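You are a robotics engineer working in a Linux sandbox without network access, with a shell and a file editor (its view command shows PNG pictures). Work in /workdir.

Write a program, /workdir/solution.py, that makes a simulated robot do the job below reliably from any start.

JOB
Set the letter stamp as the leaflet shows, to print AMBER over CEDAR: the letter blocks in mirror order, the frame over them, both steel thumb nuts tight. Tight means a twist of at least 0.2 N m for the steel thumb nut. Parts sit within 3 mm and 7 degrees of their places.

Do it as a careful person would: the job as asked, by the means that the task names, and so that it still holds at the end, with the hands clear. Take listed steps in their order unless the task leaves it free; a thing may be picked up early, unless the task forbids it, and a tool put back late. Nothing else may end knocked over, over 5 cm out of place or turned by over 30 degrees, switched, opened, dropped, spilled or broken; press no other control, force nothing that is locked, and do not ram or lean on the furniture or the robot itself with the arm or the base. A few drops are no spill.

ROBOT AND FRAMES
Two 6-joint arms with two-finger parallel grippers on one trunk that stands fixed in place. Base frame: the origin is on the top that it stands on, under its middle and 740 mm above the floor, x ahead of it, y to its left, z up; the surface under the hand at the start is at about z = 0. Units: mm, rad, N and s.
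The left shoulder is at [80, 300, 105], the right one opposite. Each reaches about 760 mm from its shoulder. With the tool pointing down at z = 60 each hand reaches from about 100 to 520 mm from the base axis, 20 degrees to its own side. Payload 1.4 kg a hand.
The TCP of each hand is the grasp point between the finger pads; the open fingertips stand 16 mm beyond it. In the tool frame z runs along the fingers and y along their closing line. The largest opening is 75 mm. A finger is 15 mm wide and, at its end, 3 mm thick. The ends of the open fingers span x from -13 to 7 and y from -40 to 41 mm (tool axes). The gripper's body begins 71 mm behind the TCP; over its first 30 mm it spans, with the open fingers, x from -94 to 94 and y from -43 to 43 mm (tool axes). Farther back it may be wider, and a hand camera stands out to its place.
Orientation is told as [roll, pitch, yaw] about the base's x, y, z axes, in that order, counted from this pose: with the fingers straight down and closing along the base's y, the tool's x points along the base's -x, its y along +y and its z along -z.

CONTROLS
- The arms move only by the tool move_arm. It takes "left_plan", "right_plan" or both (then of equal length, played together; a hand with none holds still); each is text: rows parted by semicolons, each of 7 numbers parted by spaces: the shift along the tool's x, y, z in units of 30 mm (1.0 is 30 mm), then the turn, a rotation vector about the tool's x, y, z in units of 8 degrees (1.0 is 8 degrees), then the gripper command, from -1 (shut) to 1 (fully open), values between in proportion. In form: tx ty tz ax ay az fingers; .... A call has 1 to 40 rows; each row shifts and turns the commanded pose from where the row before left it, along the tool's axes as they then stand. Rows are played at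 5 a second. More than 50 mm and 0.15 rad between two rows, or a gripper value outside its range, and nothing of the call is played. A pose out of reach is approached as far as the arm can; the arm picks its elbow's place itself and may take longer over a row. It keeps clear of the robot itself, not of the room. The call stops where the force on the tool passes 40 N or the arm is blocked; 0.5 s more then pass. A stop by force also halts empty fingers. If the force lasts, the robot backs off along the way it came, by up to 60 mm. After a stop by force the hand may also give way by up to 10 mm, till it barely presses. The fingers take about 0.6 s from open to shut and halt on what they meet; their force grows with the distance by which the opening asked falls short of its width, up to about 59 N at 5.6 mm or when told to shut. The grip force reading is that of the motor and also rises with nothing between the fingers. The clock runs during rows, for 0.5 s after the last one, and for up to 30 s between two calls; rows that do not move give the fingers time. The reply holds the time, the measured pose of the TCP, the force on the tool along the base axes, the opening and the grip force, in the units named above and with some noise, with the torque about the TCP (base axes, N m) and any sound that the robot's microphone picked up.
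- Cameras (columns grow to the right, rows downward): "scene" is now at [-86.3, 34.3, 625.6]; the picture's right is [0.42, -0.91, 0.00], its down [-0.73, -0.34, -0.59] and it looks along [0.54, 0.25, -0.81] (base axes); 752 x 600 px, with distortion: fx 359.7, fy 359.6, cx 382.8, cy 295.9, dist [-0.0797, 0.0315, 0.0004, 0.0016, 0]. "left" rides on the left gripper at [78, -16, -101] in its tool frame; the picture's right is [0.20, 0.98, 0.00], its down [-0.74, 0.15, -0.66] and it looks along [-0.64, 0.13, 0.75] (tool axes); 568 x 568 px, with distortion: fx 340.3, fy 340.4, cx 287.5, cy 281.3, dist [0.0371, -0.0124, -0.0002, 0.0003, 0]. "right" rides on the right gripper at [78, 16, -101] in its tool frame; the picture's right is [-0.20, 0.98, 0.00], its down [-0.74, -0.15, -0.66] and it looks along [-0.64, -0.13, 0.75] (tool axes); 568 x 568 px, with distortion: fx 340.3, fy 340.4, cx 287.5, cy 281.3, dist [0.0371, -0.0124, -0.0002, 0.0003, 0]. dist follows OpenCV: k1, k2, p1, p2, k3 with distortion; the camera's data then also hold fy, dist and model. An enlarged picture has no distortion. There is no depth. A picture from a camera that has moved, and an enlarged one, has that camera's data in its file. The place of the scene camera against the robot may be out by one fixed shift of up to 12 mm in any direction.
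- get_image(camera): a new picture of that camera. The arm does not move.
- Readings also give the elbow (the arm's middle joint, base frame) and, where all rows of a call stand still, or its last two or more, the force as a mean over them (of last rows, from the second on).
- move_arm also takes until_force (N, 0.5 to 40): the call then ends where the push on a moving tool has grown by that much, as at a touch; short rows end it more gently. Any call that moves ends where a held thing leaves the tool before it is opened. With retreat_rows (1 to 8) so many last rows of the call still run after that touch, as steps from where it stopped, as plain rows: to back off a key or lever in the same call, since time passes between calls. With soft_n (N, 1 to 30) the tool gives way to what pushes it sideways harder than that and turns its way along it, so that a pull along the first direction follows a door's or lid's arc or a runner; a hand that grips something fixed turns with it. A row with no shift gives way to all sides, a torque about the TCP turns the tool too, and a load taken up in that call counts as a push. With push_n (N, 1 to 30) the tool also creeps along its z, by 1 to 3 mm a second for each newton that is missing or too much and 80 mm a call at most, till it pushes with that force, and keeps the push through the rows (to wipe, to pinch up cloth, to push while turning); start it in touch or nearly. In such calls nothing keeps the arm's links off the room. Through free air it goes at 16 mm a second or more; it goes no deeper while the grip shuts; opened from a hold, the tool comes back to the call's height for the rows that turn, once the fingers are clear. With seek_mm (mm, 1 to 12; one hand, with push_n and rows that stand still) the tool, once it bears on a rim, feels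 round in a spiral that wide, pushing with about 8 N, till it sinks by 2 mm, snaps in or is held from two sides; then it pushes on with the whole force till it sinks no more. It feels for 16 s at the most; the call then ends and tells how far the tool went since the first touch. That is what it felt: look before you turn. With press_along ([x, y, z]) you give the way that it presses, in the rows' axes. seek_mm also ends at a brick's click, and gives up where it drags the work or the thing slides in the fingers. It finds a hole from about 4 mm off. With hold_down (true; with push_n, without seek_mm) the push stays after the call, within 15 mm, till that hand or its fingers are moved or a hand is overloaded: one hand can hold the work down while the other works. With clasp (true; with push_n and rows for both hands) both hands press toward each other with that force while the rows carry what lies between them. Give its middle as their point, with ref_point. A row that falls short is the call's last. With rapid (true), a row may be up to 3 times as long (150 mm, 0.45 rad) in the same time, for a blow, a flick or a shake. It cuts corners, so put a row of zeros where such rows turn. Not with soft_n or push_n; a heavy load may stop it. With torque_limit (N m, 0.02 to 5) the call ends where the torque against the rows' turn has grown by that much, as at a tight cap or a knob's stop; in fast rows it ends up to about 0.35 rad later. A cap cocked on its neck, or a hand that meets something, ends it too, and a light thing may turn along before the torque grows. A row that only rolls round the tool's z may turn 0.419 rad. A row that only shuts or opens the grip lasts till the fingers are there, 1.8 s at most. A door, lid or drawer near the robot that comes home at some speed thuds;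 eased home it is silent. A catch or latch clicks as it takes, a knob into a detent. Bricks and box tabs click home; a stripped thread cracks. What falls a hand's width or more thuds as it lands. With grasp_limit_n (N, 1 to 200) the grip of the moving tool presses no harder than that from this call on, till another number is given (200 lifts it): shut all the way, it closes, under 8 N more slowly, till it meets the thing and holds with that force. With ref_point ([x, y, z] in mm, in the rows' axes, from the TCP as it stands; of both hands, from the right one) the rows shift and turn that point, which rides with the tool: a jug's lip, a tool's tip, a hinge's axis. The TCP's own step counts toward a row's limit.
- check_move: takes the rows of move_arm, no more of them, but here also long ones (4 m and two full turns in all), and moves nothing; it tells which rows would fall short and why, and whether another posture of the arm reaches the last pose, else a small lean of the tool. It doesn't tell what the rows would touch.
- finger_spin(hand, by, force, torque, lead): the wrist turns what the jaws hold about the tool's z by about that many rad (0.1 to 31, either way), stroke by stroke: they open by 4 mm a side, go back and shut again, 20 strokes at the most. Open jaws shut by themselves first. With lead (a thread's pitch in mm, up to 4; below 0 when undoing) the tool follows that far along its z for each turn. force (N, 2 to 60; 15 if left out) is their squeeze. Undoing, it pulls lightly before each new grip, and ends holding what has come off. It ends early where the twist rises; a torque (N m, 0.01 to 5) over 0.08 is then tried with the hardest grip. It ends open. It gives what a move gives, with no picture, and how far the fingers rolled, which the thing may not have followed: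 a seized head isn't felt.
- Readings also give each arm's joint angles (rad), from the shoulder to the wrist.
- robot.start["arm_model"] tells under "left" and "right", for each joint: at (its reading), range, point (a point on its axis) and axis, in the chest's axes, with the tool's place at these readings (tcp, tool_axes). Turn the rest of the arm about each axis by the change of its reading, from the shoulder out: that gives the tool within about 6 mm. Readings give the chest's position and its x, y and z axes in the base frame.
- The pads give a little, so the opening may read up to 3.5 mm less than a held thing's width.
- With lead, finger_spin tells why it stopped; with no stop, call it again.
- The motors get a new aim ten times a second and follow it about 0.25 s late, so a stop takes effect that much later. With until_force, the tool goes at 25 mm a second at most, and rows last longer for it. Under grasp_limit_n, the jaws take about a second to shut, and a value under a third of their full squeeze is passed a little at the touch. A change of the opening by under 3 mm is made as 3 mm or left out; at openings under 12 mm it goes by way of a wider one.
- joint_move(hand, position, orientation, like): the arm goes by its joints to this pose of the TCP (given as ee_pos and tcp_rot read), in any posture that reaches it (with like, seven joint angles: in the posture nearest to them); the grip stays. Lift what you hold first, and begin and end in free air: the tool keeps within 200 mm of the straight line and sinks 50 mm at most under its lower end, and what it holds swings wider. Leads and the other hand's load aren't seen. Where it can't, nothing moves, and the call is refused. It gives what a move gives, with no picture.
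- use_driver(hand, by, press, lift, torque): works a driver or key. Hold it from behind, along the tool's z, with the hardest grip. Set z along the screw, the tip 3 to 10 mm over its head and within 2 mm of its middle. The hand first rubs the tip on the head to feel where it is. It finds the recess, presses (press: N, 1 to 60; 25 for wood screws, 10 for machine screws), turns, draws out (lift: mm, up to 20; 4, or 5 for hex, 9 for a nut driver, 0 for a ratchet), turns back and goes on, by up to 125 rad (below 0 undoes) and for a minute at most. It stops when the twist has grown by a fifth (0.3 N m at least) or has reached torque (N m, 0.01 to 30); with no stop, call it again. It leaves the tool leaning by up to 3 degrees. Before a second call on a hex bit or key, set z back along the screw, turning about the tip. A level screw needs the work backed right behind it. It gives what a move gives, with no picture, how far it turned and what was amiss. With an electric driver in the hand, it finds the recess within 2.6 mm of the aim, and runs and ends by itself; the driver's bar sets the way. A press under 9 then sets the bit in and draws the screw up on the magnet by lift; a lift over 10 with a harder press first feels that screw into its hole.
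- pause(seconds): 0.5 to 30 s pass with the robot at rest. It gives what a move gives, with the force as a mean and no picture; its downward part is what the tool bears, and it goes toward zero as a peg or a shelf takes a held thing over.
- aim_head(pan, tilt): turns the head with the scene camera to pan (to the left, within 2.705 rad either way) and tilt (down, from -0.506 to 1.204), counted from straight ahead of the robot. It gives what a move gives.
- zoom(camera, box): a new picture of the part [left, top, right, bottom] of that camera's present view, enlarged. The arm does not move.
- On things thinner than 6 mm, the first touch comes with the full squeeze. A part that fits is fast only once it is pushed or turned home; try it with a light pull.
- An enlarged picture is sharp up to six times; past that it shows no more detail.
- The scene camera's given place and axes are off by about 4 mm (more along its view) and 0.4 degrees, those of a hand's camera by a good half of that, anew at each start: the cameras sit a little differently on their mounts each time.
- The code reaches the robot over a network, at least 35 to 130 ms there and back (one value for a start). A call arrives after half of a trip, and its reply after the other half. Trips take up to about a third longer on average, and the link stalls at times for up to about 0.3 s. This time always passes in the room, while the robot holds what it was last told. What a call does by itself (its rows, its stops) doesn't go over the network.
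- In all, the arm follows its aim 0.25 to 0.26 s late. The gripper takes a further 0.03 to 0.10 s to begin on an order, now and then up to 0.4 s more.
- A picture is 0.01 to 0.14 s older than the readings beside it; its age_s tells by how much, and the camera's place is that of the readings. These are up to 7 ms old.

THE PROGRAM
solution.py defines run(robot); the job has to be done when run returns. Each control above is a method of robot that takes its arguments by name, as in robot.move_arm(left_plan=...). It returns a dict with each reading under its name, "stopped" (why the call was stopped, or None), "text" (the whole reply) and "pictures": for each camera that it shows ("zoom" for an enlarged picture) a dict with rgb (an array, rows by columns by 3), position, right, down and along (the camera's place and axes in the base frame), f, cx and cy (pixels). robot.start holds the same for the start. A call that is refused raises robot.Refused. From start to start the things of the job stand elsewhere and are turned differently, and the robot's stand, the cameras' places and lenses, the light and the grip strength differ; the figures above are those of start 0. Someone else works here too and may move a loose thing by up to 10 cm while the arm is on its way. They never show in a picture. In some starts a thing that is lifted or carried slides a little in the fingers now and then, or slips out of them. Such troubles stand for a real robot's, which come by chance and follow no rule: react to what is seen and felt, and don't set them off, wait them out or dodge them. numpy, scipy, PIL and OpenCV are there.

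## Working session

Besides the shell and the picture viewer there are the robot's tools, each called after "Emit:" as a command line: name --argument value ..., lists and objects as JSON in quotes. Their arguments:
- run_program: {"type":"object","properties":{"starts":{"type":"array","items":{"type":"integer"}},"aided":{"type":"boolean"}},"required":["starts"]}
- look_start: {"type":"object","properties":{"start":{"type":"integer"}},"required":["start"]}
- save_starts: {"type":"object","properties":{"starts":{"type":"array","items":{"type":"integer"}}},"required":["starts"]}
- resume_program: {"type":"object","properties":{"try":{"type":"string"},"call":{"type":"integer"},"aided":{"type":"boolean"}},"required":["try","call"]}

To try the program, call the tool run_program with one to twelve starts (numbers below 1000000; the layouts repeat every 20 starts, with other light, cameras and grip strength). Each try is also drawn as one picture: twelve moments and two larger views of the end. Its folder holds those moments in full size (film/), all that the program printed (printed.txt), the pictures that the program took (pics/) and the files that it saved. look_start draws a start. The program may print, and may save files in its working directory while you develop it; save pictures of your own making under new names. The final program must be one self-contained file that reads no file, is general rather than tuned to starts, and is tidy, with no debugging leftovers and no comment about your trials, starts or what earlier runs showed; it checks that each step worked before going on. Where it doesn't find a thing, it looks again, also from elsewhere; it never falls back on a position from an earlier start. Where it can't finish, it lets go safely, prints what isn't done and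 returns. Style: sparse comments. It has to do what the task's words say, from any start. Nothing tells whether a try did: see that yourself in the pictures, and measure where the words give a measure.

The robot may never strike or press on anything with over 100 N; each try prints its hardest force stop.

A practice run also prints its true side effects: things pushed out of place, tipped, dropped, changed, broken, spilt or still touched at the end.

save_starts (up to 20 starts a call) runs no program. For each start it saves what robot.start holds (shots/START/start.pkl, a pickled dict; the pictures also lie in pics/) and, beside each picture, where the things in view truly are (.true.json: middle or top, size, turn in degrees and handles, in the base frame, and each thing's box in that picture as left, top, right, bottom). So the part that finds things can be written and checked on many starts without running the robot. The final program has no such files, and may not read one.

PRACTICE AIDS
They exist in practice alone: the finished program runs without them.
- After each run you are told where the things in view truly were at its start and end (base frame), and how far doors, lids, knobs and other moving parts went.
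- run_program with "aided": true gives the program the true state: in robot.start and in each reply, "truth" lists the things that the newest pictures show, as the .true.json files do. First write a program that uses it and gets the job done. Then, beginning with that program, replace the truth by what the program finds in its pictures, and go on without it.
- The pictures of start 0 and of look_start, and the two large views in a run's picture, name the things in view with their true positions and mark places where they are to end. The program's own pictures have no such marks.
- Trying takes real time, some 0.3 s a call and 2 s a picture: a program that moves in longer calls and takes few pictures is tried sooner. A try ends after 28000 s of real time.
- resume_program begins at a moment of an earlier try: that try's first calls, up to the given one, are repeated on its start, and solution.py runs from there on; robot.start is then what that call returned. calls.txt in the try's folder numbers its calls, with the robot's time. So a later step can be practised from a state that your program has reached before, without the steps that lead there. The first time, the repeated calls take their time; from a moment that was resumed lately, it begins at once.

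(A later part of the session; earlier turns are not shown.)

```bash
cd /workdir && cat src/a_geom.py src/b_vision.py
```

```text
"""Sets a letter stamp to print AMBER over CEDAR: letter blocks, locking frame, two thumb nuts."""
import cmath
import collections
import itertools
import math

import cv2
import numpy as np
from scipy.spatial.transform import Rotation

rad, deg = math.radians, math.degrees
UP = np.array([0., 0., 1.])
TOOL_DOWN = np.diag([-1., 1., -1.])


# ---------------------------------------------------------------- poses

def pose(p=(0, 0, 0), R=None):
    T = np.eye(4)
    T[:3, 3] = p
    if R is not None:
        T[:3, :3] = R
    return T


def turn(v):
    return cv2.Rodrigues(np.asarray(v, float))[0]


def turn_vector(R):
    return Rotation.from_matrix(R[:3, :3]).as_rotvec()


def flat(x, y, z, yaw):
    return pose((x, y, z), turn((0, 0, yaw)))


def hand_down(x, y, z, yaw):
    return pose((x, y, z), turn((0, 0, yaw)) @ TOOL_DOWN)


def inv(T):
    return pose(-T[:3, :3].T @ T[:3, 3], T[:3, :3].T)


def apply(T, P):
    return np.asarray(P, float) @ T[:3, :3].T + T[:3, 3]


def shifted(T, d):
    return pose(T[:3, 3] + d, T[:3, :3])


def nudged(T, d):
    """T shifted by d[:3] and turned about its own origin by d[3:], in the outer axes."""
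    return pose(T[:3, 3] + d[:3], turn(d[3:]) @ T[:3, :3])


def gap(A, B):
    """The nudge that takes B to A."""
    return np.r_[A[:3, 3] - B[:3, 3], turn_vector(A[:3, :3] @ B[:3, :3].T)]


def yaw_of(T):
    return math.atan2(T[1, 0], T[0, 0])


def hand_yaw(T):
    return math.atan2(-T[0, 1], T[1, 1])


def tilt_of(T):
    return math.acos(min(1., max(-1., T[2, 2])))


def wrap(a, period=2 * math.pi):
    return (a + period / 2) % period - period / 2


def norm(v):
    return float(np.linalg.norm(v))


def steps(half, step):
    n = int(half / step + .5)
    return np.arange(-n, n + 1) * step


class Chain:
    """Kinematics of one arm."""

    def __init__(self, model, chest):
        self.used = [i for i, a in enumerate(model['axis']) if norm(a) > .5]
        self.zero = np.array(model['at'])[self.used]
        self.range = np.array(model['range'])[self.used]
        self.point = apply(chest, np.array(model['point'])[self.used])
        self.axis = np.array(model['axis'])[self.used] @ chest[:3, :3].T
        self.axis /= np.linalg.norm(self.axis, axis=1, keepdims=True)
        axes = Rotation.from_matrix(np.array(model['tool_axes']).T).as_matrix()
        self.tool = chest @ pose(model['tcp'], axes)
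        self.across = np.cross(self.axis[5], self.axis[4])
        self.wrist = apply(inv(self.tool), self.point[5] + self.axis[5] * ((self.point[4] - self.point[5]) @ self.axis[5]))

    def forward(self, q):
        """The tool's pose and its Jacobian."""
        T, points, axes = np.eye(4), [], []
        for angle, p, a in zip(q - self.zero, self.point, self.axis):
            points.append(apply(T, p))
            axes.append(T[:3, :3] @ a)
            R = turn(a * angle)
            T = T @ pose(p - R @ p, R)
        T = T @ self.tool
        axes = np.array(axes)
        return T, np.vstack([np.cross(axes, T[:3, 3] - np.array(points)).T, axes.T])

    def solve(self, T):
        """Joint angles for a pose, elbow up, and how far the tightest joint is from its limit (below 0: too far)."""
        pitch_axis, yaw_axis, roll_axis = self.axis[[1, 4, 5]]
        ahead = np.array([pitch_axis[1], -pitch_axis[0], 0])
        wrist = apply(T, self.wrist) - self.point[0]
        bearing = wrap(math.atan2(wrist[1], wrist[0]) - math.atan2(ahead[1], ahead[0]))
        R = turn(-bearing * UP) @ T[:3, :3] @ self.tool[:3, :3].T
        yaw = math.asin(np.clip(pitch_axis @ roll_axis, -1, 1)) - math.asin(np.clip(pitch_axis @ R @ roll_axis, -1, 1))
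        yawed = turn(yaw_axis * yaw)

        def planar(v):
            return complex(v @ ahead, -v[2])

        pitch = cmath.phase(planar(R @ roll_axis) / planar(yawed @ roll_axis))
        roll = (turn(pitch_axis * pitch) @ yawed).T @ R @ yaw_axis
        roll = math.atan2(roll @ self.across, roll @ yaw_axis)
        upper, fore = planar(self.point[2] - self.point[1]), planar(self.point[3] - self.point[2])
        reach = (complex(math.hypot(wrist[0], wrist[1]), -wrist[2]) - planar(self.point[1] - self.point[0])
                 - planar(apply(self.tool, self.wrist) - self.point[3]) * cmath.exp(1j * pitch))
        bend = (abs(reach) ** 2 - abs(upper) ** 2 - abs(fore) ** 2) / (2 * abs(upper) * abs(fore))
        elbow = math.acos(np.clip(bend, -1, 1)) - cmath.phase(fore / upper)
        shoulder = cmath.phase(reach / (upper + fore * cmath.exp(1j * elbow)))
        q = self.zero + (bearing * self.axis[0, 2], shoulder, elbow, pitch - shoulder - elbow, yaw, roll)
        return q, float(min(np.minimum(q - self.range[:, 0], self.range[:, 1] - q).min(), 3 * (.97 - abs(bend))))

    def nearest(self, T):
        """T, or a pose near it if a joint would pass its limit."""
        q = self.solve(T)[0]
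        within = np.clip(q, self.range[:, 0] + .012, self.range[:, 1] - .012)
        return nudged(T, self.forward(q)[1] @ (within - q)) if 0 < norm(within - q) < .2 else T


# ---------------------------------------------------------------- pictures and edge fitting

class View:
    """One picture with its camera."""

    def __init__(self, pic, cast=(0, 0), blur=.7):
        axes = np.array([pic['right'], pic['down'], pic['along']], float).T
        self.T = self.given = pose(pic['position'], Rotation.from_matrix(axes).as_matrix())
        self.f = np.array([pic['f'], pic.get('fy', pic['f'])])
        self.c = np.array([pic['cx'], pic['cy']])
        self.dist = np.array(pic['dist'], float) if pic.get('dist') is not None else np.zeros(5)
        self.rgb = cv2.GaussianBlur(np.asarray(pic['rgb'], np.float32)[..., :3], (0, 0), blur)
        self.tone = np.log(self.rgb + 25)
        self.grey = self.tone.mean(2)
        self.h, self.w = self.rgb.shape[:2]
        self.free = np.ones((self.h, self.w), np.uint8)
        self.maps, self.lens, self.cast = {}, 'wide', cast

    def balance(self, region=np.s_[:, :]):
        """Takes the camera's colour cast from a region that is mostly grey."""
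        self.cast = np.median(-np.diff(np.log(self.rgb[region].reshape(-1, 3) + 8)), axis=0)
        return self.cast

    def colour(self, name):
        """A map from -1 to 1 of how much each pixel looks like some material."""
        if name not in self.maps:
            tone = np.log(self.rgb + 8)
            a, b = np.moveaxis(-np.diff(tone) - np.float32(self.cast), 2, 0)
            margins = {'brass': (b - .45, .6 * b - a), 'red': (a - .3, a - b - .25),
                       'wood': (a - .17, b - .1, a - .55 * b, 2.2 * b - a),
                       'steel': (.24 - abs(a), .3 - abs(b)),
                       'cream': (.17 - a, .4 - b, (self.grey - np.median(self.grey) - .05) / 4)}[name]
            self.maps[name] = np.clip(np.min(margins, 0) / .06, -1, 1)
        return self.maps[name]

    def local(self, P):
        return (np.asarray(P, float) - self.T[:3, 3]) @ self.T[:3, :3]

    def pixels(self, C):
        z = np.maximum(C[..., 2], 1.)
        x, y = np.clip(C[..., 0] / z, -1.8, 1.8), np.clip(C[..., 1] / z, -1.8, 1.8)
        k1, k2, p1, p2, _ = self.dist
        r2 = x * x + y * y
        s = 1 + (k1 + k2 * np.minimum(r2, 2.)) * np.minimum(r2, 2.)
        return np.stack([x * s + 2 * p1 * x * y + p2 * (r2 + 2 * x * x),
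                         y * s + p1 * (r2 + 2 * y * y) + 2 * p2 * x * y], -1) * self.f + self.c

    def project(self, P):
        return self.pixels(self.local(P))

    def on_level(self, uv, z):
        """Where the rays through pixels meet the level z."""
        K = np.array([[self.f[0], 0, self.c[0]], [0, self.f[1], self.c[1]], [0, 0, 1]])
        xy = cv2.undistortPoints(np.asarray(uv, float).reshape(-1, 1, 2), K, self.dist)[:, 0]
        d = np.c_[xy, np.ones(len(xy))] @ self.T[:3, :3].T
        return self.T[:3, 3] + d * ((z - self.T[2, 3]) / np.minimum(d[:, 2], -1e-3))[:, None]

    def sample(self, image, uv):
        uv = np.asarray(uv, np.float32)
        grid = uv.reshape(-1, 2)
        n = len(grid)
        grid = np.resize(grid, (n // 512 + 1, 512, 2))
        out = cv2.remap(image, grid, None, cv2.INTER_LINEAR, borderMode=cv2.BORDER_REPLICATE)
        return out.reshape((-1,) + image.shape[2:])[:n].reshape(uv.shape[:-1] + image.shape[2:])

    def shows(self, uv, margin=2):
        u, v = np.rint(uv[..., 0]).astype(int), np.rint(uv[..., 1]).astype(int)
        inside = (u >= margin) & (u < self.w - margin) & (v >= margin) & (v < self.h - margin)
        return inside & (self.free[np.clip(v, 0, self.h - 1), np.clip(u, 0, self.w - 1)] > 0)

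    def plan(self, middle, half, scale):
        """The level of a point, half mm around it, as seen from straight above with scale pixels to the mm."""
        n, height = int(half * scale), 1e5
        X, Y = np.meshgrid(np.arange(-n, n + 1) / scale, np.arange(n, -n - 1, -1) / scale)
        uv = self.project(middle + np.stack([X, Y, 0 * X], -1))
        plan = View(dict(rgb=self.sample(self.rgb, uv), position=middle + height * UP, f=scale * height, cx=n, cy=n,
                         right=(1, 0, 0), down=(0, -1, 0), along=-UP), self.cast, .3)
        plan.free = self.shows(uv).astype(np.uint8)
        return plan

    def centred(self, point, half, scale):
        """What lies half mm around a point, as a camera turned to it would see it with scale pixels to the mm."""
        n, eye = int(half * scale), self.T[:3, 3]
        along = (point - eye) / norm(point - eye)
        R = turn(np.cross(self.T[:3, 2], along) / np.sinc(math.acos(min(1., self.T[:3, 2] @ along)) / math.pi)) @ self.T[:3, :3]
        X, Y = np.meshgrid(*[np.arange(-n, n + 1) / scale] * 2)
        uv = self.project(point + X[..., None] * R[:, 0] + Y[..., None] * R[:, 1])
        view = View(dict(rgb=self.sample(self.rgb, uv), position=eye, f=scale * norm(point - eye), cx=n, cy=n,
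                         right=R[:, 0], down=R[:, 1], along=R[:, 2]), self.cast, .3)
        view.free = self.shows(uv).astype(np.uint8)
        return view

    def cover(self, P, grow=2):
        """Leaves out the part of the picture that the hull of the points P fills."""
        hull = cv2.convexHull(np.rint(self.project(P)).astype(np.int32))
        cv2.fillConvexPoly(self.free, hull, 0)
        cv2.polylines(self.free, [hull], True, 0, max(1, int(2 * grow)))


def box_corners(lo, hi):
    return np.array([[x, y, z] for x in (lo[0], hi[0]) for y in (lo[1], hi[1]) for z in (lo[2], hi[2])], float)


def loop(points):
    return [(points[i - 1], points[i]) for i in range(len(points))]


def rectangle(x, y, half_x, half_y, z):
    return loop([(x - half_x, y - half_y, z), (x + half_x, y - half_y, z),
                 (x + half_x, y + half_y, z), (x - half_x, y + half_y, z)])


def circle(x, y, r, z, n=16):
    r *= 1 / math.cos(math.pi / n)
    return loop([(x + r * math.cos(a), y + r * math.sin(a), z) for a in np.arange(n) * 2 * math.pi / n])


def uprights(half_x, half_y, z0, z1):
    return [((x, y, z0), (x, y, z1)) for x in (-half_x, half_x) for y in (-half_y, half_y)]


def grid(xs, ys, z, sign):
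    return [(x, y, z, sign) for x in xs for y in ys]


class Shape:
    """A part as straight edges, upright cylinders (x, y, r, z0, z1), boxes that hide things, and spots
    (x, y, z, sign) that do or don't have the colour of what it stands on."""

    def __init__(self, edges=(), boxes=(), posts=(), spots=(), frames=None):
        self.edges = np.array(edges, float).reshape(-1, 2, 3)
        self.boxes = np.array(boxes, float).reshape(-1, 2, 3)
        self.posts = np.array(posts, float).reshape(-1, 5)
        self.spots = np.array(spots, float).reshape(-1, 4)
        self.frames = np.array([np.eye(4)] * len(self.boxes) if frames is None else frames).reshape(-1, 4, 4)
        self.rough, self.top = self, self.edges[..., 2].max(initial=0)

    @staticmethod
    def joined(members):
        edges, boxes, posts, spots, frames = [], [], [], [], []
        for shape, T in ((shape.rough, T) for shape, T in members):
            edges += list(apply(T, shape.edges))
            boxes += list(shape.boxes)
            frames += list(shape.frames @ inv(T))
            spots += [(*apply(T, s[:3]), s[3]) for s in shape.spots]
            for x, y, r, z0, z1 in shape.posts:
                a, b = apply(T, [(x, y, z0), (x, y, z1)])
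                if b[2] - a[2] > .9 * (z1 - z0):
                    posts.append((a[0], a[1], r, a[2], b[2]))
        return Shape(edges, boxes, posts, spots, frames)

    def hides(self, P, eye):
        """Which of the points P are hidden from the eye."""
        both = np.vstack([P, eye]) @ self.frames[:, :3, :3].transpose(0, 2, 1) + self.frames[:, None, :3, 3]
        P, d = both[:, :-1], both[:, -1:] - both[:, :-1]
        d = np.where(np.abs(d) < 1e-9, 1e-9, d)
        a, b = (self.boxes[:, :1] + .05 - P) / d, (self.boxes[:, 1:] - .05 - P) / d
        near, far = np.minimum(a, b).max(2), np.maximum(a, b).min(2)
        return ((far > np.maximum(near, 0)) & (near < 1)).any(0)

    def distance(self, P):
        """How near the points P come to the boxes."""
        P = P @ self.frames[:, :3, :3].transpose(0, 2, 1) + self.frames[:, None, :3, 3]
        return np.linalg.norm(P - np.clip(P, self.boxes[:, :1], self.boxes[:, 1:]), axis=2).min(initial=99)

    def outline(self, eye):
        edges = [self.edges]
        for x, y, r, z0, z1 in self.posts:
            toward = math.atan2(eye[1] - y, eye[0] - x)
            spread = math.acos(min(1., r / max(r, math.hypot(eye[0] - x, eye[1] - y))))
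            arc = [(x + r * math.cos(a), y + r * math.sin(a)) for a in toward + np.linspace(-spread, spread, 9)]
            edges.append([((*p, z0), (*p, z1)) for p in (arc[0], arc[-1])])
            edges.append([((*a, z0), (*b, z0)) for a, b in zip(arc, arc[1:])])
        return np.concatenate(edges)

    def visible(self, P, view, T, others):
        W, eye = apply(T, P), view.T[:3, 3]
        keep = view.shows(view.project(W), 4) & (view.local(W)[:, 2] > 20)
        keep[keep] = ~self.hides(P[keep], apply(inv(T), eye))
        if others is not None:
            keep[keep] = ~others.hides(W[keep], eye)
        return keep

    def marks(self, view, T, others=None, spacing=12):
        """Short visible pieces of the edges: their middles and half-lengths, in the part's axes."""
        edges = self.outline(apply(inv(T), view.T[:3, 3]))
        ends = view.project(apply(T, edges))
        length = np.linalg.norm(ends[:, 1] - ends[:, 0], axis=1)
        count = np.clip(np.rint(length / spacing), 1, 60).astype(int) * (length > 3)
        which = np.repeat(np.arange(len(edges)), count)
        step = (edges[which, 1] - edges[which, 0]) / count[which, None]
        rank = np.arange(len(which)) - np.repeat(np.cumsum(count) - count, count)
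        P = edges[which, 0] + step * (rank + .5)[:, None]
        keep = self.visible(P, view, T, others)
        return P[keep], step[keep] * .4

    def seen_spots(self, view, T, others=None):
        spots = self.spots[self.visible(self.spots[:, :3], view, T, others)]
        return view.project(apply(T, spots[:, :3])), spots[:, 3]

    def match(self, view, T, colour, others=None):
        """The share of the spots that have the colour expected."""
        uv, sign = self.seen_spots(view, T, others)
        return float((sign * view.sample(view.colour(colour), uv)).mean() + 1) / 2 if len(uv) else 0.

    def stands_out(self, view, T):
        """How much more the picture differs from the ground just inside the silhouette than just outside, up to 1."""
        hull = cv2.convexHull(view.project(apply(T, self.edges.reshape(-1, 3))).astype(np.float32))[:, 0]
        hull = np.r_[hull, hull[:1]]
        way = np.r_[0, np.linalg.norm(np.diff(hull, axis=0), axis=1).cumsum()]
        ring = np.stack([np.interp(np.linspace(0, way[-1], 48, False), way, side) for side in hull.T], 1)
        uv = ring.mean(0) + (ring - ring.mean(0)) * np.array([.6, .85, 1.15, 1.35])[:, None, None]
        tone, shown = view.sample(view.tone, uv), view.shows(uv)
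        if min(shown[:2].mean(), shown[2:].mean()) < .4:
            return 0.
        d = tone - np.median(tone[2:][shown[2:]], axis=0)
        light = d.mean(2)
        tint = np.linalg.norm(d - light[..., None], axis=2)
        differs = np.clip(np.max([tint / .1, light / .2, -light / .5], 0) - .6, 0, 1)
        return float(differs[:2][shown[:2]].mean() - differs[2:][shown[2:]].mean())


def edge_profiles(view, W, half, reach):
    """Edge strength across each piece, and how its place across changes with a shift of the piece."""
    uv = view.project(W)
    along = view.project(W + half) - uv
    across = along[:, ::-1] * [1, -1] / np.maximum(np.linalg.norm(along, axis=1, keepdims=True), 1e-6)
    step = .5 if reach <= 8 else 1.
    offsets = np.arange(-reach - step, reach + step + .01, step)
    grid = (uv[:, None, None] + across[:, None, None] * offsets[None, :, None, None]
            + along[:, None, None] * np.linspace(-1, 1, 5)[None, None, :, None])
    line = view.sample(view.tone, grid).mean(2)
    strength = np.linalg.norm(line[:, 2:] - line[:, :-2], axis=2) / (2 * step)
    strength *= view.shows(grid[:, 1:-1, 2])
    slope = np.stack([((view.project(W + e) - uv) * across).sum(1) for e in np.eye(3) * .1], 1) * 10
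    return offsets[1:-1], strength, slope


def edge_peaks(offsets, strength):
    """The few strongest edges on each profile: places and weights."""
    a, b, c = strength[:, :-2], strength[:, 1:-1], strength[:, 2:]
    height = np.where((b > a) & (b >= c) & (a > 0) & (c > 0), b, 0)
    place = offsets[1:-1] + (offsets[1] - offsets[0]) * .5 * (a - c) / np.minimum(a - 2 * b + c, -1e-9)
    best = np.argsort(-height, axis=1)[:, :6]
    height, place = np.take_along_axis(height, best, 1), np.take_along_axis(place, best, 1)
    weight = height ** 2 / (height ** 2 + .03 ** 2) * np.sqrt(height / (height[:, :1] + 1e-9))
    return np.where(height > 0, place, 0), weight


class Fit:
    def __init__(self, T, support, count, information):
        self.T, self.support, self.count, self.information, self.pull = T, support, count, information, None


def doubt(spread, T=np.eye(4)):
    """The covariance of a nudge, from its spread along and about the axes of T (mm and rad)."""
    axes = np.kron(np.eye(2), T[:3, :3])
    return axes @ np.diag(np.square(spread)) @ axes.T


def fit_edges(shape, T, views, covariance, reach, others=None, prior=None, spacing=12):
    """Moves a part from the pose T till its edges lie on those in the pictures, searching reach mm wide."""
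    prior = T if prior is None else prior
    stiffness = np.linalg.inv(covariance)
    support, count, H = 0., 0, np.zeros((6, 6))
    for width in (reach, reach * .55, reach * .3, reach * .15, 0):
        rows, places, weights, widths = [], [], [], []
        for view in views:
            P, half = shape.marks(view, T, others, spacing)
            if len(P) < 3:
                continue
            W = apply(T, P)
            pixels = max(3., min(60., width * view.f[0] / np.median(view.local(W)[:, 2])))
            offsets, strength, slope = edge_profiles(view, W, half @ T[:3, :3].T, math.ceil(pixels) + 1)
            place, weight = edge_peaks(offsets, strength)
            rows.append(np.c_[slope, np.cross(W - T[:3, 3], slope)])
            places.append(place)
            weights.append(weight)
            widths.append(np.full(len(P), pixels))
        if not rows:
            return Fit(T, 0., 0, H)
        J, place, weight, widths = (np.concatenate(a) for a in (rows, places, weights, widths))
        start, d = gap(T, prior), np.zeros(6)
        for scale in (.55, .5, .45, .4, .35, .3, .3, .3):
            sigma = widths * scale
            miss = place - (J @ d)[:, None]
            vote = weight * np.exp(-.5 * (miss / sigma[:, None]) ** 2)
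            total = vote.sum(1)
            trust = total / (total + .15) / sigma ** 2 / 4
            H = (J * trust[:, None]).T @ J
            pull = J.T @ (trust * (vote * miss).sum(1) / (total + 1e-9))
            d += np.linalg.solve(H + stiffness, pull - stiffness @ (start + d))
        T = nudged(T, d)
        support, count = float(np.minimum(vote.max(1) * 2, 1).mean()), len(J)
    return Fit(T, support, count, H)


def edge_maps(view, slack):
    """For eight directions: how much of an edge lies within some pixels, above the local average."""
    if slack not in view.maps:
        tone = cv2.GaussianBlur(view.tone, (0, 0), .8)
        gx, gy = (cv2.Sobel(tone, cv2.CV_32F, *o, scale=1 / 8) for o in ((1, 0), (0, 1)))
        xx, xy, yy = (gx * gx).sum(2), (gx * gy).sum(2), (gy * gy).sum(2)
        clear = cv2.erode(view.free, np.ones((3, 3), np.uint8))
        disc = cv2.getStructuringElement(cv2.MORPH_ELLIPSE, (2 * slack + 1,) * 2)
        view.maps[slack] = []
        for a in np.arange(8) * math.pi / 8:
            c, s = math.cos(a), math.sin(a)
            power = xx * c * c + 2 * xy * c * s + yy * s * s
            edge = power / (power + .025 ** 2) * (power / (xx + yy + 1e-12)) ** 4 * clear
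            edge = cv2.blur(cv2.dilate(edge, disc), (slack + 1, slack + 1))
            view.maps[slack].append((edge - .7 * cv2.blur(edge, (41, 41))) * view.free)
    return view.maps[slack]


def variants(T, yaws, lifts=(0,)):
    return [nudged(T, np.array([0, 0, lift, 0, 0, yaw])) for yaw in yaws for lift in lifts]


def search_edges(shape, poses, view, span, others=None, colour=None, slack=3, keep=4, each=2):
    """The likeliest poses of a part within span mm of those given, best first."""
    maps, found = list(edge_maps(view, slack)), []
    if colour:
        maps.append(cv2.blur(view.colour(colour), (5, 5)) * view.free)
    n = max(2, int(min(220, span * view.f[0] / max(50., view.local(poses[0][:3, 3])[2]))))
    maps = [cv2.copyMakeBorder(m, n, n, n, n, cv2.BORDER_CONSTANT, value=0) for m in maps]
    for U in poses:
        P, half = shape.marks(view, U, others, 9)
        if len(P) < 8:
            continue
        uv = view.project(apply(U, P))
        along = view.project(apply(U, P + half)) - uv
        kind = np.rint(np.arctan2(along[:, 0], -along[:, 1]) / (math.pi / 8)).astype(int) % 8
        terms = [(maps[k], p, 1 / len(P)) for p, k in zip(uv, kind)]
        if colour:
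            spots, signs = shape.seen_spots(view, U, others)
            terms += [(maps[8], p, .4 * sign / len(signs)) for p, sign in zip(spots, signs)]
        score = np.zeros((2 * n + 1, 2 * n + 1), np.float32)
        for image, p, weight in terms:
            u, v = np.rint(p).astype(int)
            score = cv2.scaleAdd(image[v:v + 2 * n + 1, u:u + 2 * n + 1], weight, score)
        middle, eye = uv.mean(0), view.T[:3, 3]
        for _ in range(each):
            _, best, _, (u, v) = cv2.minMaxLoc(score)
            cv2.circle(score, (u, v), 4 * slack, -1e3, -1)
            a, b = (np.r_[(m - view.c) / view.f, 1] for m in (middle, middle + (u - n, v - n)))
            R = turn(view.T[:3, :3] @ np.cross(a, b) / norm(a) / norm(b))
            found.append((best, pose(eye + R @ (U[:3, 3] - eye), R @ U[:3, :3])))
    return [T for _, T in sorted(found, key=lambda f: -f[0])[:keep]]
```

```bash
cd /workdir && cat src/c_parts.py src/d_hand.py
```

```text
# ---------------------------------------------------------------- the parts (origins: middle of the underside)

ROWS = (('AMBER', 17.03), ('CEDAR', -17.03))
PITCH, RIM, POCKET_DEPTH, STUD_X, STUD_TOP = 15.63, 21., 9., 64., 40.
HOLDER_HALF, TRAY_HALF, TRAY_FLOOR = (82., 36.), (159.7, 88.75), 6.2
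RAILS, RAILS_AT = 18.2, (-60., 47.)
LETTER_TOP, GLYPH_TOP = 24.1, 26.4
FRAME_TOP, FRAME_HALF = 5.5, (78.05, 29.65)
NUT_RADIUS, BOSS_RADIUS, NUT_BOSS, NUT_TOP, NUT_LEAD, NUT_SEAT = 12.2, 7.3, 4., 15.2, 6.5, 27.2
MIDDLE = {'letter': 13., 'nut': 9.6}
TIP = 14.8


# Outlines of the raised letters as they print, in tenths of a millimetre.
GLYPHS = {
    'A': '-13,62 -52,-62 -30,-62 -20,-30 20,-30 30,-62 52,-62 13,62 | 0,40 14,-10 -14,-10',
    'B': '-52,62 -52,-62 14,-62 39,-54 52,-30 47,-10 28,3 42,15 45,36 33,57 8,62'
         '| -26,42 10,42 20,35 20,21 8,13 -26,13 | -26,-7 14,-7 27,-17 27,-34 12,-42 -26,-42',
    'C': '3,62 -21,57 -40,43 -52,12 -50,-22 -37,-47 -18,-59 6,-62 30,-56 44,-44 52,-28 33,-19 21,-37 3,-42 '
         '-16,-35 -28,-13 -28,14 -17,35 2,42 21,37 31,23 50,28 41,48 25,59',
    'D': '-52,62 -52,-62 0,-62 28,-54 46,-34 52,0 46,34 28,54 0,62'
         '| -27,42 -2,42 18,33 28,12 28,-12 18,-33 -2,-42 -27,-42',
    'E': '48,62 -52,62 -52,-62 52,-62 52,-42 -25,-42 -25,-9 43,-9 43,11 -25,11 -25,42 48,42',
    'K': '-52,62 -52,-62 -29,-62 -29,-17 -15,-5 26,-62 52,-62 2,9 48,62 23,62 -29,6 -29,62',
    'L': '-52,62 -52,-62 52,-62 52,-42 -23,-42 -23,62',
    'M': '-52,62 -52,-62 -33,-62 -33,38 -7,-62 7,-62 33,38 33,-62 52,-62 52,62 24,62 0,-27 -24,62',
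    'P': '-52,62 -52,-62 -25,-62 -25,-18 12,-18 36,-12 50,7 51,33 37,55 10,62 | -25,42 8,42 22,35 25,22 21,9 8,2 -25,2',
    'R': '-52,62 -52,-62 -28,-62 -28,-15 -1,-15 26,-62 52,-62 22,-10 40,2 47,25 42,47 27,59 5,62'
         '| -28,42 6,42 19,37 23,24 19,11 6,5 -28,5',
    'T': '52,62 -52,62 -52,42 -13,42 -13,-62 13,-62 13,42 52,42',
}


class Letter(Shape):
    """A letter block: a foot, a narrower body and on it the black letter in mirror image."""

    FACE = np.array([(x, y, LETTER_TOP) for x in np.arange(-6, 6.1, .6) for y in np.arange(-6.9, 7, .6)])

    def __init__(self, outlines):
        half = [(9.9, .35), (9.95, 8.4), (7.4, 8.5), (7.4, LETTER_TOP - .2)]
        profile = half + [(-y, z) for y, z in half[::-1]]
        edges = [((-6.45, y, z), (6.45, y, z)) for y, z in profile]
        for x in (-6.45, 6.45):
            edges += loop([(x, y, z) for y, z in profile])
        boxes = [((-6.45, -9.9, .35), (6.45, 9.9, 8.4)), ((-6.45, -7.4, .35), (6.45, 7.4, LETTER_TOP - .2))]
        spots = grid((-6.5, 6.5), (0,), 12, -1) + grid((0,), (-10, 10), 4, -1) + grid((0,), (0,), GLYPH_TOP, -1)
        super().__init__(edges, boxes, spots=spots)
        self.top = GLYPH_TOP
        self.rough = Shape(edges, boxes + [((-5.2, -6.2, 9), (5.2, 6.2, GLYPH_TOP))], spots=spots)
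        rings = [np.array([p.split(',') for p in ring.split()], int) * (-1, 1) for ring in outlines.split('|')]
        self.mask = cv2.fillPoly(np.zeros((160, 160), np.uint8), [(ring + 80).astype(np.int32) for ring in rings], 1)
        self.core = cv2.erode(self.mask, np.ones((5, 5), np.uint8))
        self.walls = np.concatenate([loop(ring / 10) for ring in rings])

    def inked(self, P, eye, mask=None):
        """Whether the lines of sight through the points P cross the raised letter."""
        slope = (eye - P)[:, :2] / np.maximum(eye[2] - P[:, 2:], 1e-3)
        levels = np.linspace(LETTER_TOP, GLYPH_TOP, 5) - P[:, 2:]
        cells = np.clip(np.rint((P[:, None, :2] + slope[:, None] * levels[..., None]) * 10) + 80, 0, 159).astype(int)
        return (self.mask if mask is None else mask)[cells[..., 1], cells[..., 0]].any(1)

    def hides(self, P, eye):
        return super().hides(P, eye) | self.inked(P, eye, self.core)

    def outline(self, eye):
        along = self.walls[:, 1] - self.walls[:, 0]
        facing = ((eye[:2] - self.walls[:, 0]) * along[:, ::-1] * (-1, 1)).sum(1) > 0
        z = np.where(facing, LETTER_TOP, GLYPH_TOP)[:, None, None] * np.ones((2, 1))
        return np.concatenate([self.edges, np.concatenate([self.walls, z], 2)])

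    def likeness(self, view, T):
        """How well the top looks like this letter, up to 1."""
        P = self.FACE[view.shows(view.project(apply(T, self.FACE)), 4)]
        if len(P) < 100:
            return 0.
        uv = view.project(apply(T, P))
        if (view.sample(view.colour('brass'), uv) > 0).mean() > .5:
            return 0.
        grey = view.sample(view.grey, uv)
        light = np.clip(grey - np.percentile(grey, 20), 0, .45)
        return float(-standard(light) @ standard(self.inked(P, apply(inv(T), view.T[:3, 3])) * 1.))

    def front(self, view, T, others):
        """From -1 to 1: how plainly the red name of the letter shows on its back or, as it should, on its front."""
        P = np.array([(x, y, z) for x in np.linspace(-4, 4, 9) for y in (-7.5, 7.5) for z in np.linspace(12, 21, 7)])
        P = P[self.rough.visible(P, view, T, others)]
        red = view.sample(view.colour('red'), view.project(apply(T, P))) > 0
        return float(np.clip(-np.sign(P[red, 1]).sum() / 6, -1, 1))


def standard(values):
    values = values - values.mean()
    return values / (norm(values) + 1e-6)


def letter_guesses(view, middle, half, scale=1.5):
    """Places round a point at the level of their tops where letters may stand, each with its likeliest names and poses."""
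    plan, n = view.plan(middle, half + 12, scale), int(12 * scale)
    X, Y = np.meshgrid(np.arange(-n, n + 1) / scale, np.arange(n, -n - 1, -1) / scale)
    kinds, scores, grey = [], [], plan.grey - plan.grey.mean()
    for yaw in np.radians(np.arange(0, 360, 15)):
        U = flat(*middle[:2], middle[2] - GLYPH_TOP, yaw)
        P, eye = np.stack([X, Y, 0 * X + GLYPH_TOP], -1).reshape(-1, 3) @ U[:3, :3], apply(inv(U), view.T[:3, 3])
        body = Shape(boxes=[((-6.2, -7.2, LETTER_TOP - 5), (6.2, 7.2, LETTER_TOP))]).hides(2 * P - eye, eye)
        area = body.reshape(X.shape).astype(np.float32)
        mean, square, free = (cv2.filter2D(a, -1, area / area.sum()) for a in (grey, grey ** 2, plan.free * np.float32(1)))
        weight = (free > .9) / np.sqrt((abs(square - mean ** 2) + .1 ** 2) * area.sum())
        for name, letter in LETTERS.items():
            kernel = area.copy()
            kernel[area > 0] = -standard(letter.inked(P[body], eye) * 1.)
            kinds.append((name, yaw))
            scores.append((cv2.filter2D(grey, -1, kernel) * weight).astype(np.float16))
    scores = np.array(scores)
    best, places = scores.max(0).astype(np.float32), []
    while best.max() > .5 and len(places) < 30:
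        v, u = np.unravel_index(best.argmax(), best.shape)
        cv2.circle(best, (int(u), int(v)), int(11 * scale), 0., -1)
        v, u = max(0, v - 2), max(0, u - 2)
        near, guesses = scores[:, v:v + 5, u:u + 5], {}
        for k in np.argsort(-near.max((1, 2)))[:12]:
            dv, du = np.unravel_index(near[k].argmax(), near[k].shape)
            x, y, z = plan.on_level((u + du, v + dv), middle[2])[0]
            guesses.setdefault((kinds[k][0], round(kinds[k][1] / 1.6 + .4)), flat(x, y, z - GLYPH_TOP, kinds[k][1]))
        places.append([(name, T) for (name, _), T in guesses.items()][:4])
    return places


def outline_guesses(shape, view, middle, half, yaws, count):
    """The likeliest poses of a part with a flat top round a point at the level of that top."""
    lid = Shape(shape.edges[(shape.edges[..., 2] == shape.top).all(1)])
    plan = view.plan(middle, half + abs(lid.edges).max(), 1.5)
    found = search_edges(lid, variants(pose(middle - shape.top * UP), yaws), plan, half, slack=2, keep=count, each=count)
    return [flat(*T[:3, 3], yaw_of(T)) for T in found]


def holder_shape():
    edges = rectangle(0, 0, 82, 36, RIM) + rectangle(0, 0, 82, 36, 5) + uprights(82, 36, 5, RIM)
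    for _, y in ROWS:
        for i in range(5):
            edges += rectangle((i - 2) * PITCH, y, 7, 10.5, RIM)
    for x in (-STUD_X, STUD_X):
        edges += circle(x, 0, 3, STUD_TOP, 8)
    spots = (grid(np.linspace(-77, 77, 10), (-32, 32), RIM, 1) + grid((-77, -47, 47, 77), (-18, 0, 18), RIM, 1)
             + grid(np.linspace(-77, 77, 6), (-43, 43), RIM, -1) + grid((-89, 89), np.linspace(-30, 30, 6), RIM, -1))
    return Shape(edges, [((-82, -36, 5), (82, 36, RIM))], [(x, 0, 3, RIM, STUD_TOP) for x in (-STUD_X, STUD_X)], spots)


def frame_shape():
    (x, y), z = FRAME_HALF, FRAME_TOP
    edges = rectangle(0, 0, x, y, z) + rectangle(0, 0, x, y, 0)
    for s in (-1, 1):
        edges += rectangle(0, s * 17.05, 38.7, 8.2, z) + circle(s * STUD_X, 0, 3.3, z, 10)
    boxes = [((-x, -y, 0), (-38.7, y, z)), ((38.7, -y, 0), (x, y, z)), ((-x, -8.85, 0), (x, 8.85, z)),
             ((-x, -y, 0), (x, -25.25, z)), ((-x, 25.25, 0), (x, y, z))]
    spots = grid((-72, -48, 48, 72), (-22, 22), z, -1) + grid((-45, -15, 15, 45), (0,), z, -1)
    return Shape(edges, boxes, spots=spots)


def nut_shape():
    edges = circle(0, 0, NUT_RADIUS, NUT_TOP, 16) + circle(0, 0, 3, NUT_TOP, 8)
    boxes = [((-a, -b, NUT_BOSS), (a, b, NUT_TOP)) for a, b in ((8.4, 8.4), (11, 4.5), (4.5, 11))]
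    return Shape(edges, boxes, [(0, 0, NUT_RADIUS, NUT_BOSS, NUT_TOP)], grid((-6, 6), (-6, 6), NUT_TOP, -1))


def fallen_letter_shape():
    """Any letter block in any pose, with its origin in its middle."""
    spots = [(x, y, z, 1) for z in (11, 16, 21) for x, y in itertools.product((-6.5, 6.5), (-5, 0, 5))]
    spots += [(x, y, z, 1) for z in (10, 22) for x, y in itertools.product((-4.5, 0, 4.5), (-7.5, 7.5))]
    spots += grid((-6.5, 6.5), (-7, 0, 7), 4, 1) + grid((-4, 0, 4), (-10, 10), 4, 1) + grid((-4, 0, 4), (-7, -2, 2, 7), .3, 1)
    spots += grid((-4, -1.5, 1.5, 4), (-5, 0, 5), GLYPH_TOP + .1, -1)
    letter = LETTERS['A'].rough
    return Shape.joined([(Shape(letter.edges, letter.boxes, spots=spots), pose((0, 0, -MIDDLE['letter'])))])


def fallen_nut_shape():
    """A nut in any pose, with its origin in the middle of its head."""
    half = (NUT_TOP - NUT_BOSS) / 2
    edges, boxes, frames, posts = [], [], [], [(0, 0, NUT_RADIUS, -half, half), (0, 0, BOSS_RADIUS, -half - NUT_BOSS, -half)]
    for _, _, r, z0, z1 in posts:
        edges += circle(0, 0, r, z0) + circle(0, 0, r, z1)
        boxes += [((-.97 * r, -.2 * r, z0), (.97 * r, .2 * r, z1))] * 8
        frames += [flat(0, 0, 0, a) for a in np.arange(8) * math.pi / 8]
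    edges += circle(0, 0, 3, half, 8) + circle(0, 0, 3, -half - NUT_BOSS, 8)
    rings = ((5, half), (9.5, half), (NUT_RADIUS, 0), (9.5, -half), (5, -half - NUT_BOSS))
    return Shape(edges, boxes, posts, [(*p, 1) for r, z in rings for p, _ in circle(0, 0, r, z, 12)], frames)


def dark_end(name, view, T):
    """How well the dark in a picture agrees with the bore of a fallen nut or the top of a fallen letter, up to 1."""
    eye = apply(inv(T), view.T[:3, 3])
    if name == 'fallen nut':
        z = (NUT_TOP if eye[2] > 0 else 0) - MIDDLE['nut']
        rings = np.array([circle(0, 0, r, z, 8) for r in (1.2, 5)])[:, :, 0]
        inner, outer = np.median(view.sample(view.grey, view.project(apply(T, rings))), axis=1)
        return float(np.clip((outer - inner) / .35, 0, 1)) if abs(eye[2]) > .3 * norm(eye) else .8
    P = FALLEN[name].spots[FALLEN[name].visible(FALLEN[name].spots[:, :3], view, T, None)]
    uv = view.project(apply(T, P[:, :3]))
    red = view.sample(view.tone[..., 0], uv)
    dark = red < red.max(initial=0) - .85
    top = dark[P[:, 3] < 0]
    return max(0., 1 - 5 * dark[P[:, 3] > 0].sum() / (len(P) + 1)) * (min(1., 4 * top.mean()) if len(top) > 9 else 1.)


def attitudes(step, spins):
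    """Turns that point a part's axis every way, step rad apart."""
    return [turn(heading * UP) @ turn((0, tilt, 0)) @ turn((spin - heading) * UP)
            for tilt in np.linspace(0, math.pi, round(math.pi / step) + 1)
            for heading in np.linspace(0, 2 * math.pi, max(1, round(2 * math.pi * math.sin(tilt) / step)), False)
            for spin in spins]


def tray_shape():
    x, y = TRAY_HALF
    spots = grid(np.linspace(-140, 140, 8), (-70, -33, 14, 70), TRAY_FLOOR, 1)
    for out, z, sign in ((-2.5, 11, 1), (2.5, 0, -1), (8, 0, -1)):
        spots += grid(np.linspace(-150, 150, 9), (-y - out, y + out), z, sign)
        spots += grid((-x - out, x + out), np.linspace(-80, 80, 9), z, sign)
    boxes = [((-x, -y, 1.4), (5 - x, y, 11)), ((x - 5, -y, 1.4), (x, y, 11)), ((-x, -y, 1.4), (x, 5 - y, 11)),
             ((-x, y - 5, 1.4), (x, y, 11)), ((-x, -y, 1.4), (x, y, TRAY_FLOOR))]
    return Shape(rectangle(0, 0, x, y, 11) + rectangle(0, 0, x, y, 1.4), boxes, spots=spots)


def finger_shape(opening):
    """The outlines of the open fingers as their own camera sees them."""
    back = np.array([(7.3, 2.2, TIP - 1), (7.9, 6.8, -14), (8.85, 16.6, -40)])
    pad = np.array([(7, 0, TIP), (-5.7, 0, TIP), (-34.2, 0, -25)])
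    lines = [(line + (0, opening / 2, 0)) * (1, s, 1) for line in (back, pad) for s in (-1, 1)]
    return Shape([edge for line in lines for edge in zip(line, line[1:])])


def finger_hulls(opening):
    sections = [[(x, y + opening / 2, z) for x in xs for y in (0, thick)] for xs, thick, z in
                (((-5.7, 7.3), 2.5, TIP), ((-26.5, 7.9), 6.8, -14), ((-56, 11), 25, -55))]
    hulls = [np.array(a + b) * (1, s, 1) for a, b in zip(sections, sections[1:]) for s in (-1, 1)]
    return hulls + [box_corners((-70, -62, -95), (18, 62, -56))]


LETTERS = {name: Letter(outlines) for name, outlines in GLYPHS.items()}
HOLDER, FRAME, NUT, TRAY = holder_shape(), frame_shape(), nut_shape(), tray_shape()
RAIL_BARS = Shape(boxes=[((x - 5, -35, 0), (x + 5, 31, RAILS)) for x in (-55, 55)])
STUDS = Shape(boxes=[((x - 4, -4, 0), (x + 4, 4, STUD_TOP)) for x in (-STUD_X, STUD_X)])
TABLE = Shape(boxes=[((-999, -999, -99), (999, 999, 0))])
FALLEN = {'fallen letter': fallen_letter_shape(), 'fallen nut': fallen_nut_shape()}
SHAPES = dict(LETTERS, frame=FRAME, nut=NUT, **FALLEN)
ATTITUDES = {'fallen letter': attitudes(rad(25), np.radians(range(0, 180, 30))), 'fallen nut': attitudes(rad(20), (0,))}
RESTING = {name: [turn(rad(yaw) * UP) @ turn(np.radians(tip)) for tip, span in ways for yaw in range(0, span, 30)]
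           for name, ways in (('fallen letter', (((0, 0, 0), 180), ((180, 0, 0), 180), ((0, 90, 0), 360), ((99, 0, 0), 360))),
                              ('fallen nut', (((0, 0, 0), 1), ((180, 0, 0), 1), ((0, 90, 0), 360))))}
SEATS = ([(name, flat((i - 2) * PITCH, y, RIM - POCKET_DEPTH, 0)) for word, y in ROWS for i, name in enumerate(word[::-1])]
         + [('frame', flat(0, 0, RIM + .4, 0))] + [('nut', flat(x, 0, NUT_SEAT, 0)) for x in (-STUD_X, STUD_X)])


# ---------------------------------------------------------------- what is believed, the cameras and the hands

class Trouble(Exception):
    """A step didn't work."""


class Belief:
    """One Kalman filter over the errors of arms and cameras and the places of tray and holder."""

    def __init__(self):
        self.x, self.P = np.zeros(0), np.zeros((0, 0))

    def add(self, spread):
        block = slice(len(self.x), len(self.x) + len(spread))
        self.x = np.r_[self.x, np.zeros(len(spread))]
        self.P = np.pad(self.P, (0, len(spread)))
        self.loosen(block, spread)
        return block

    def loosen(self, block, spread, keep=1.):
        self.x[block] *= keep
        self.P[block] *= keep
        self.P[:, block] *= keep
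        self.P[block, block] += np.diag(np.square(spread))

    def learn(self, C, S, moved, information):
        """Takes in a fit that moved a pose whose error is C x, with the covariance S before the fit."""
        gain = self.P @ C.T @ np.linalg.inv(S)
        self.x += gain @ moved
        self.P -= gain @ (S - np.linalg.inv(np.linalg.inv(S) + information)) @ gain.T


class Head:
    """The scene camera."""

    def __init__(self, robot, belief):
        self.robot, self.belief = robot, belief
        self.block = belief.add([8, 8, 8] + [rad(.5)] * 3)
        self.wide = None

    @property
    def T(self):
        return nudged(self.wide.given, self.belief.x[self.block])

    def basis(self):
        return np.eye(6)

    def place(self, view):
        view.T = nudged(view.given, self.belief.x[self.block])
        return view

    def aim(self, pan, tilt):
        self.robot.aim_head(pan=pan, tilt=tilt)
        self.robot.pause(seconds=.5)
        self.belief.loosen(self.block, [1, 1, 1] + [rad(.1)] * 3)
        return self.picture()

    def picture(self):
        self.wide = View(self.robot.get_image(camera='scene')['pictures']['scene'])
        self.wide.balance()
        return self.place(self.wide)

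    def zoom(self, points, margin):
        """An enlarged picture of some points and margin mm around them."""
        wide = self.place(self.wide)
        uv = wide.project(points)
        middle = (uv.min(0) + uv.max(0)) / 2
        half = np.ptp(uv, axis=0) / 2 + margin * wide.f / wide.local(points)[:, 2].mean()
        half = np.array([1.25, 1.]) * min(280., max(half[0] / 1.25, half[1], 40.))
        middle = np.clip(middle, half, (wide.w, wide.h) - half)
        box = [int(v) for v in (*(middle - half), *(middle + half))]
        return self.place(View(self.robot.zoom(camera='scene', box=box)['pictures']['zoom'], wide.cast))


class Hand:
    """One arm with its gripper and camera. Poses called M are as the arm reads them, those called T are true."""

    PLAY = np.array([1., 1., .8, rad(.3), rad(.3), rad(.3)])

    def __init__(self, robot, belief, side):
        start = robot.start
        self.robot, self.belief, self.side = robot, belief, side
        self.chain = Chain(start['arm_model'][side], pose(start['chest position'], np.array(start['chest axes']).T))
        self.block = belief.add(np.r_[[rad(2.2)] * 6, [rad(.7)] * 4, [1.] * 3, self.PLAY])
        self.play = slice(self.block.stop - 6, self.block.stop)
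        self.note(start)
        self.aim, self.opening = self.M, 75.
        self.lenses, self.mount, self.cast = {}, np.eye(4), (0, 0)

    def note(self, reply):
        self.reply = reply
        turned = Rotation.from_euler('xyz', reply[self.side + '_tcp_rot']).as_matrix()
        self.M = pose(reply[self.side + '_ee_pos'], turned @ TOOL_DOWN)
        self.width = reply[self.side + '_width']

    def basis(self, M=None):
        """How the true pose depends on joint offsets, sag under the hand's weight, the arm's foot and play."""
        M = self.M if M is None else M
        J = self.chain.forward(self.chain.solve(M)[0])[1]
        lever = J[2] + np.cross(J[3:].T, M[:3, :3] @ (-25, 0, -120))[:, 2]
        return np.c_[J, J[:, 1:5] * lever[1:5] / (300, 300, 100, 100), np.eye(6)[:, :3], np.eye(6)]

    def true(self, M):
        return nudged(M, self.basis(M) @ self.belief.x[self.block])

    @property
    def T(self):
        return self.true(self.M)

    def command(self, T):
        """The pose to ask for so that the hand truly gets to T."""
        M = T
        for _ in range(2):
            M = nudged(M, gap(T, self.true(M)))
        return M

    # pictures

    def place(self, view):
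        view.T = self.T @ self.mount @ self.lenses[view.lens]
        return view

    def picture(self, lens='wide'):
        if lens == 'wide':
            view = View(self.robot.get_image(camera=self.side)['pictures'][self.side])
            self.cast = view.balance(GRIPPER_IN_VIEW)
        else:
            view = View(self.robot.zoom(camera=self.side, box=CLOSE_UP)['pictures']['zoom'], self.cast)
        view.lens = lens
        self.M = view.given @ inv(self.lenses.setdefault(lens, inv(self.M) @ view.given))
        view.T = self.mount @ self.lenses[lens]
        for hull in finger_hulls(self.width):
            view.cover(hull, .55 * view.f[0] / 140)
        return self.place(view)

    def find_fingers(self):
        """Sets the camera's place on the gripper by where it sees the open fingers."""
        view = View(self.robot.get_image(camera=self.side)['pictures'][self.side])
        view.T = self.lenses.setdefault('wide', inv(self.M) @ view.given)
        shape, covariance = finger_shape(self.width), doubt([2.5] * 3 + [rad(.2)] * 3)
        guesses = [pose(U[:3, 3]) for U in search_edges(shape, [np.eye(4)], view, 9, keep=2)] + [np.eye(4)]
        fit = max((fit_edges(shape, U, [view], covariance, 5, prior=np.eye(4), spacing=7) for U in guesses),
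                  key=lambda f: f.support)
        if fit.support > .75:
            self.mount = inv(fit.T)
        return fit.support > .75

    # moves

    def run(self, poses, openings=None, rest=0, **options):
        """Plays one row for each pose. Returns why it stopped early, if it did."""
        poses = list(poses) or [self.aim]
        openings = [self.opening] * len(poses) if openings is None else list(openings)
        poses = [self.chain.nearest(M) for M in poses]
        steps = [(M, opening) for start, end, opening in zip([self.aim] + poses, poses, openings)
                 for M in self.line(end, 45, start)] + [(poses[-1], openings[-1])] * rest
        before, stopped = self.M, None
        for first in range(0, len(steps), 40):
            rows = []
            for M, self.opening in steps[first:first + 40]:
                step, self.aim = inv(self.aim) @ M, M
                rows.append((*step[:3, 3] / 30, *turn_vector(step) / rad(8), self.opening / 37.5 - 1))
            plan = ';'.join(' '.join('%.5f' % v for v in row) for row in rows)
            self.note(self.robot.move_arm(**{self.side + '_plan': plan}, **options))
            stopped, short = self.reply['stopped'], 'out of reach' in self.reply['text']
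            if short and norm(gap(self.M, self.aim) * (1, 1, 1, 100, 100, 100)) > 20:
                stopped = stopped or 'out of reach'
            if stopped or short:
                self.aim = self.M
            if stopped:
                break
        self.moved(before)
        return stopped

    def moved(self, before):
        d = gap(self.M, before)
        keep = math.exp(-(norm(d[:3]) + 100 * norm(d[3:]) + 8) / 150)
        self.belief.loosen(self.play, self.PLAY * math.sqrt(1 - keep ** 2), keep)

    def line(self, M, step=12., start=None, least=1):
        """Poses along the straight way to M."""
        start = self.aim if start is None else start
        d = gap(M, start)
        n = max(least, math.ceil(max(norm(d[:3]) / step, norm(d[3:]) / min(.145, step / 100))))
        return [nudged(start, d * (i + 1) / n) for i in range(n)]

    def reachable(self, M):
        """M, leant outward as far as the arm needs."""
        axis = np.cross(np.r_[M[:2, 3] - self.chain.point[0, :2], 0], UP)
        for lean in np.radians(np.arange(0, 62, 2.)):
            leant = nudged(M, np.r_[0, 0, 0, axis / norm(axis) * lean])
            if self.chain.solve(leant)[1] > .04:
                return leant
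        return M

    def polar(self, M):
        """A pose as bearing, distance and height from the arm's foot, then lean and roll from that bearing."""
        d = M[:2, 3] - self.chain.point[0, :2]
        bearing = math.atan2(d[1], d[0])
        R = turn(-bearing * UP) @ M[:3, :3]
        lean = np.cross(-UP, R[:, 2])
        lean *= math.atan2(norm(lean), -R[2, 2]) / max(norm(lean), 1e-9)
        return np.array([bearing, norm(d), M[2, 3], lean[0], lean[1], hand_yaw(turn(-lean) @ R)])

    def unpolar(self, bearing, distance, z, lean_x, lean_y, roll):
        local = pose((distance, 0, z), turn((lean_x, lean_y, 0)) @ turn(roll * UP) @ TOOL_DOWN)
        return flat(*self.chain.point[0, :2], 0, bearing) @ local

    def way(self, M, height):
        """Poses up to a height, round the arm's foot and down to M."""
        a, b = self.polar(self.aim), self.polar(M)
        top = (0, 0, 1, 0, 0, 0)
        corners = [a, a + np.multiply(top, max(0, height - a[2])), b + np.multiply(top, max(0, height - b[2])), b]
        poses = [self.aim]
        for (p, q), step in zip(zip(corners, corners[1:]), (14, 28, 18)):
            n = math.ceil(norm((q - p) * (p[1], 1, 1, 250, 250, 220)) / step * 1.3)
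            for t in np.arange(1, n + 1) / max(n, 1):
                eased = t - .3 * math.sin(2 * math.pi * t) / (2 * math.pi)
                poses += self.line(self.reachable(self.unpolar(*(p + (q - p) * eased))), 40, poses[-1])
        return poses[1:]

    def wind_up(self, M, start, rise):
        """Poses that come down on M with the slack of the gears always taken up the same way."""
        above = shifted(M, rise * UP)
        q = self.chain.solve(above)[0]
        wound = nudged(above, self.chain.forward(q)[1] @ np.radians(WIND_UP))
        return (self.line(wound, 10, start, 2) + [wound] + self.line(above, 10, wound, 3) + [above]
                + self.line(M, 6, above))

    def come_to(self, M, rise, height=None):
        """Comes down on M from rise mm above it; with a height, from afar and at that height."""
        poses = self.line(shifted(self.aim, rise * UP), 10) if height is None else self.way(shifted(M, rise * UP), height)
        self.check(self.run(poses + self.wind_up(M, (poses or [self.aim])[-1], rise), rest=2))

    def slide(self, d, step=6., rest=0):
        self.check(self.run(self.line(shifted(self.aim, d), step), rest=rest))

    def check(self, stopped):
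        if stopped:
            raise Trouble('the %s hand stopped: %s' % (self.side, stopped))

    def set_opening(self, opening, step=75.):
        start = self.width if self.opening < self.width else self.opening
        n = max(1, math.ceil(abs(opening - start) / step))
        openings = np.linspace(start, opening, n + 1)[1:]
        self.run([self.aim] * n, openings, rest=1)

    def grip(self, width):
        """Shuts the fingers gently on something of about that width; tells whether they hold it."""
        openings = list(np.arange(self.opening - 3.1, width - 7, -3.1)) + [0.]
        self.run([self.aim] * len(openings), openings, rest=1)
        return self.holds(width)

    def holds(self, width):
        return width - 4.2 < self.width < width + 1.2


CLOSE_UP, GRIPPER_IN_VIEW = [137, 80, 437, 380], np.s_[440:540, 150:400]
WIND_UP = (1., 0, 0, 0, 2.1, 2.5)
```

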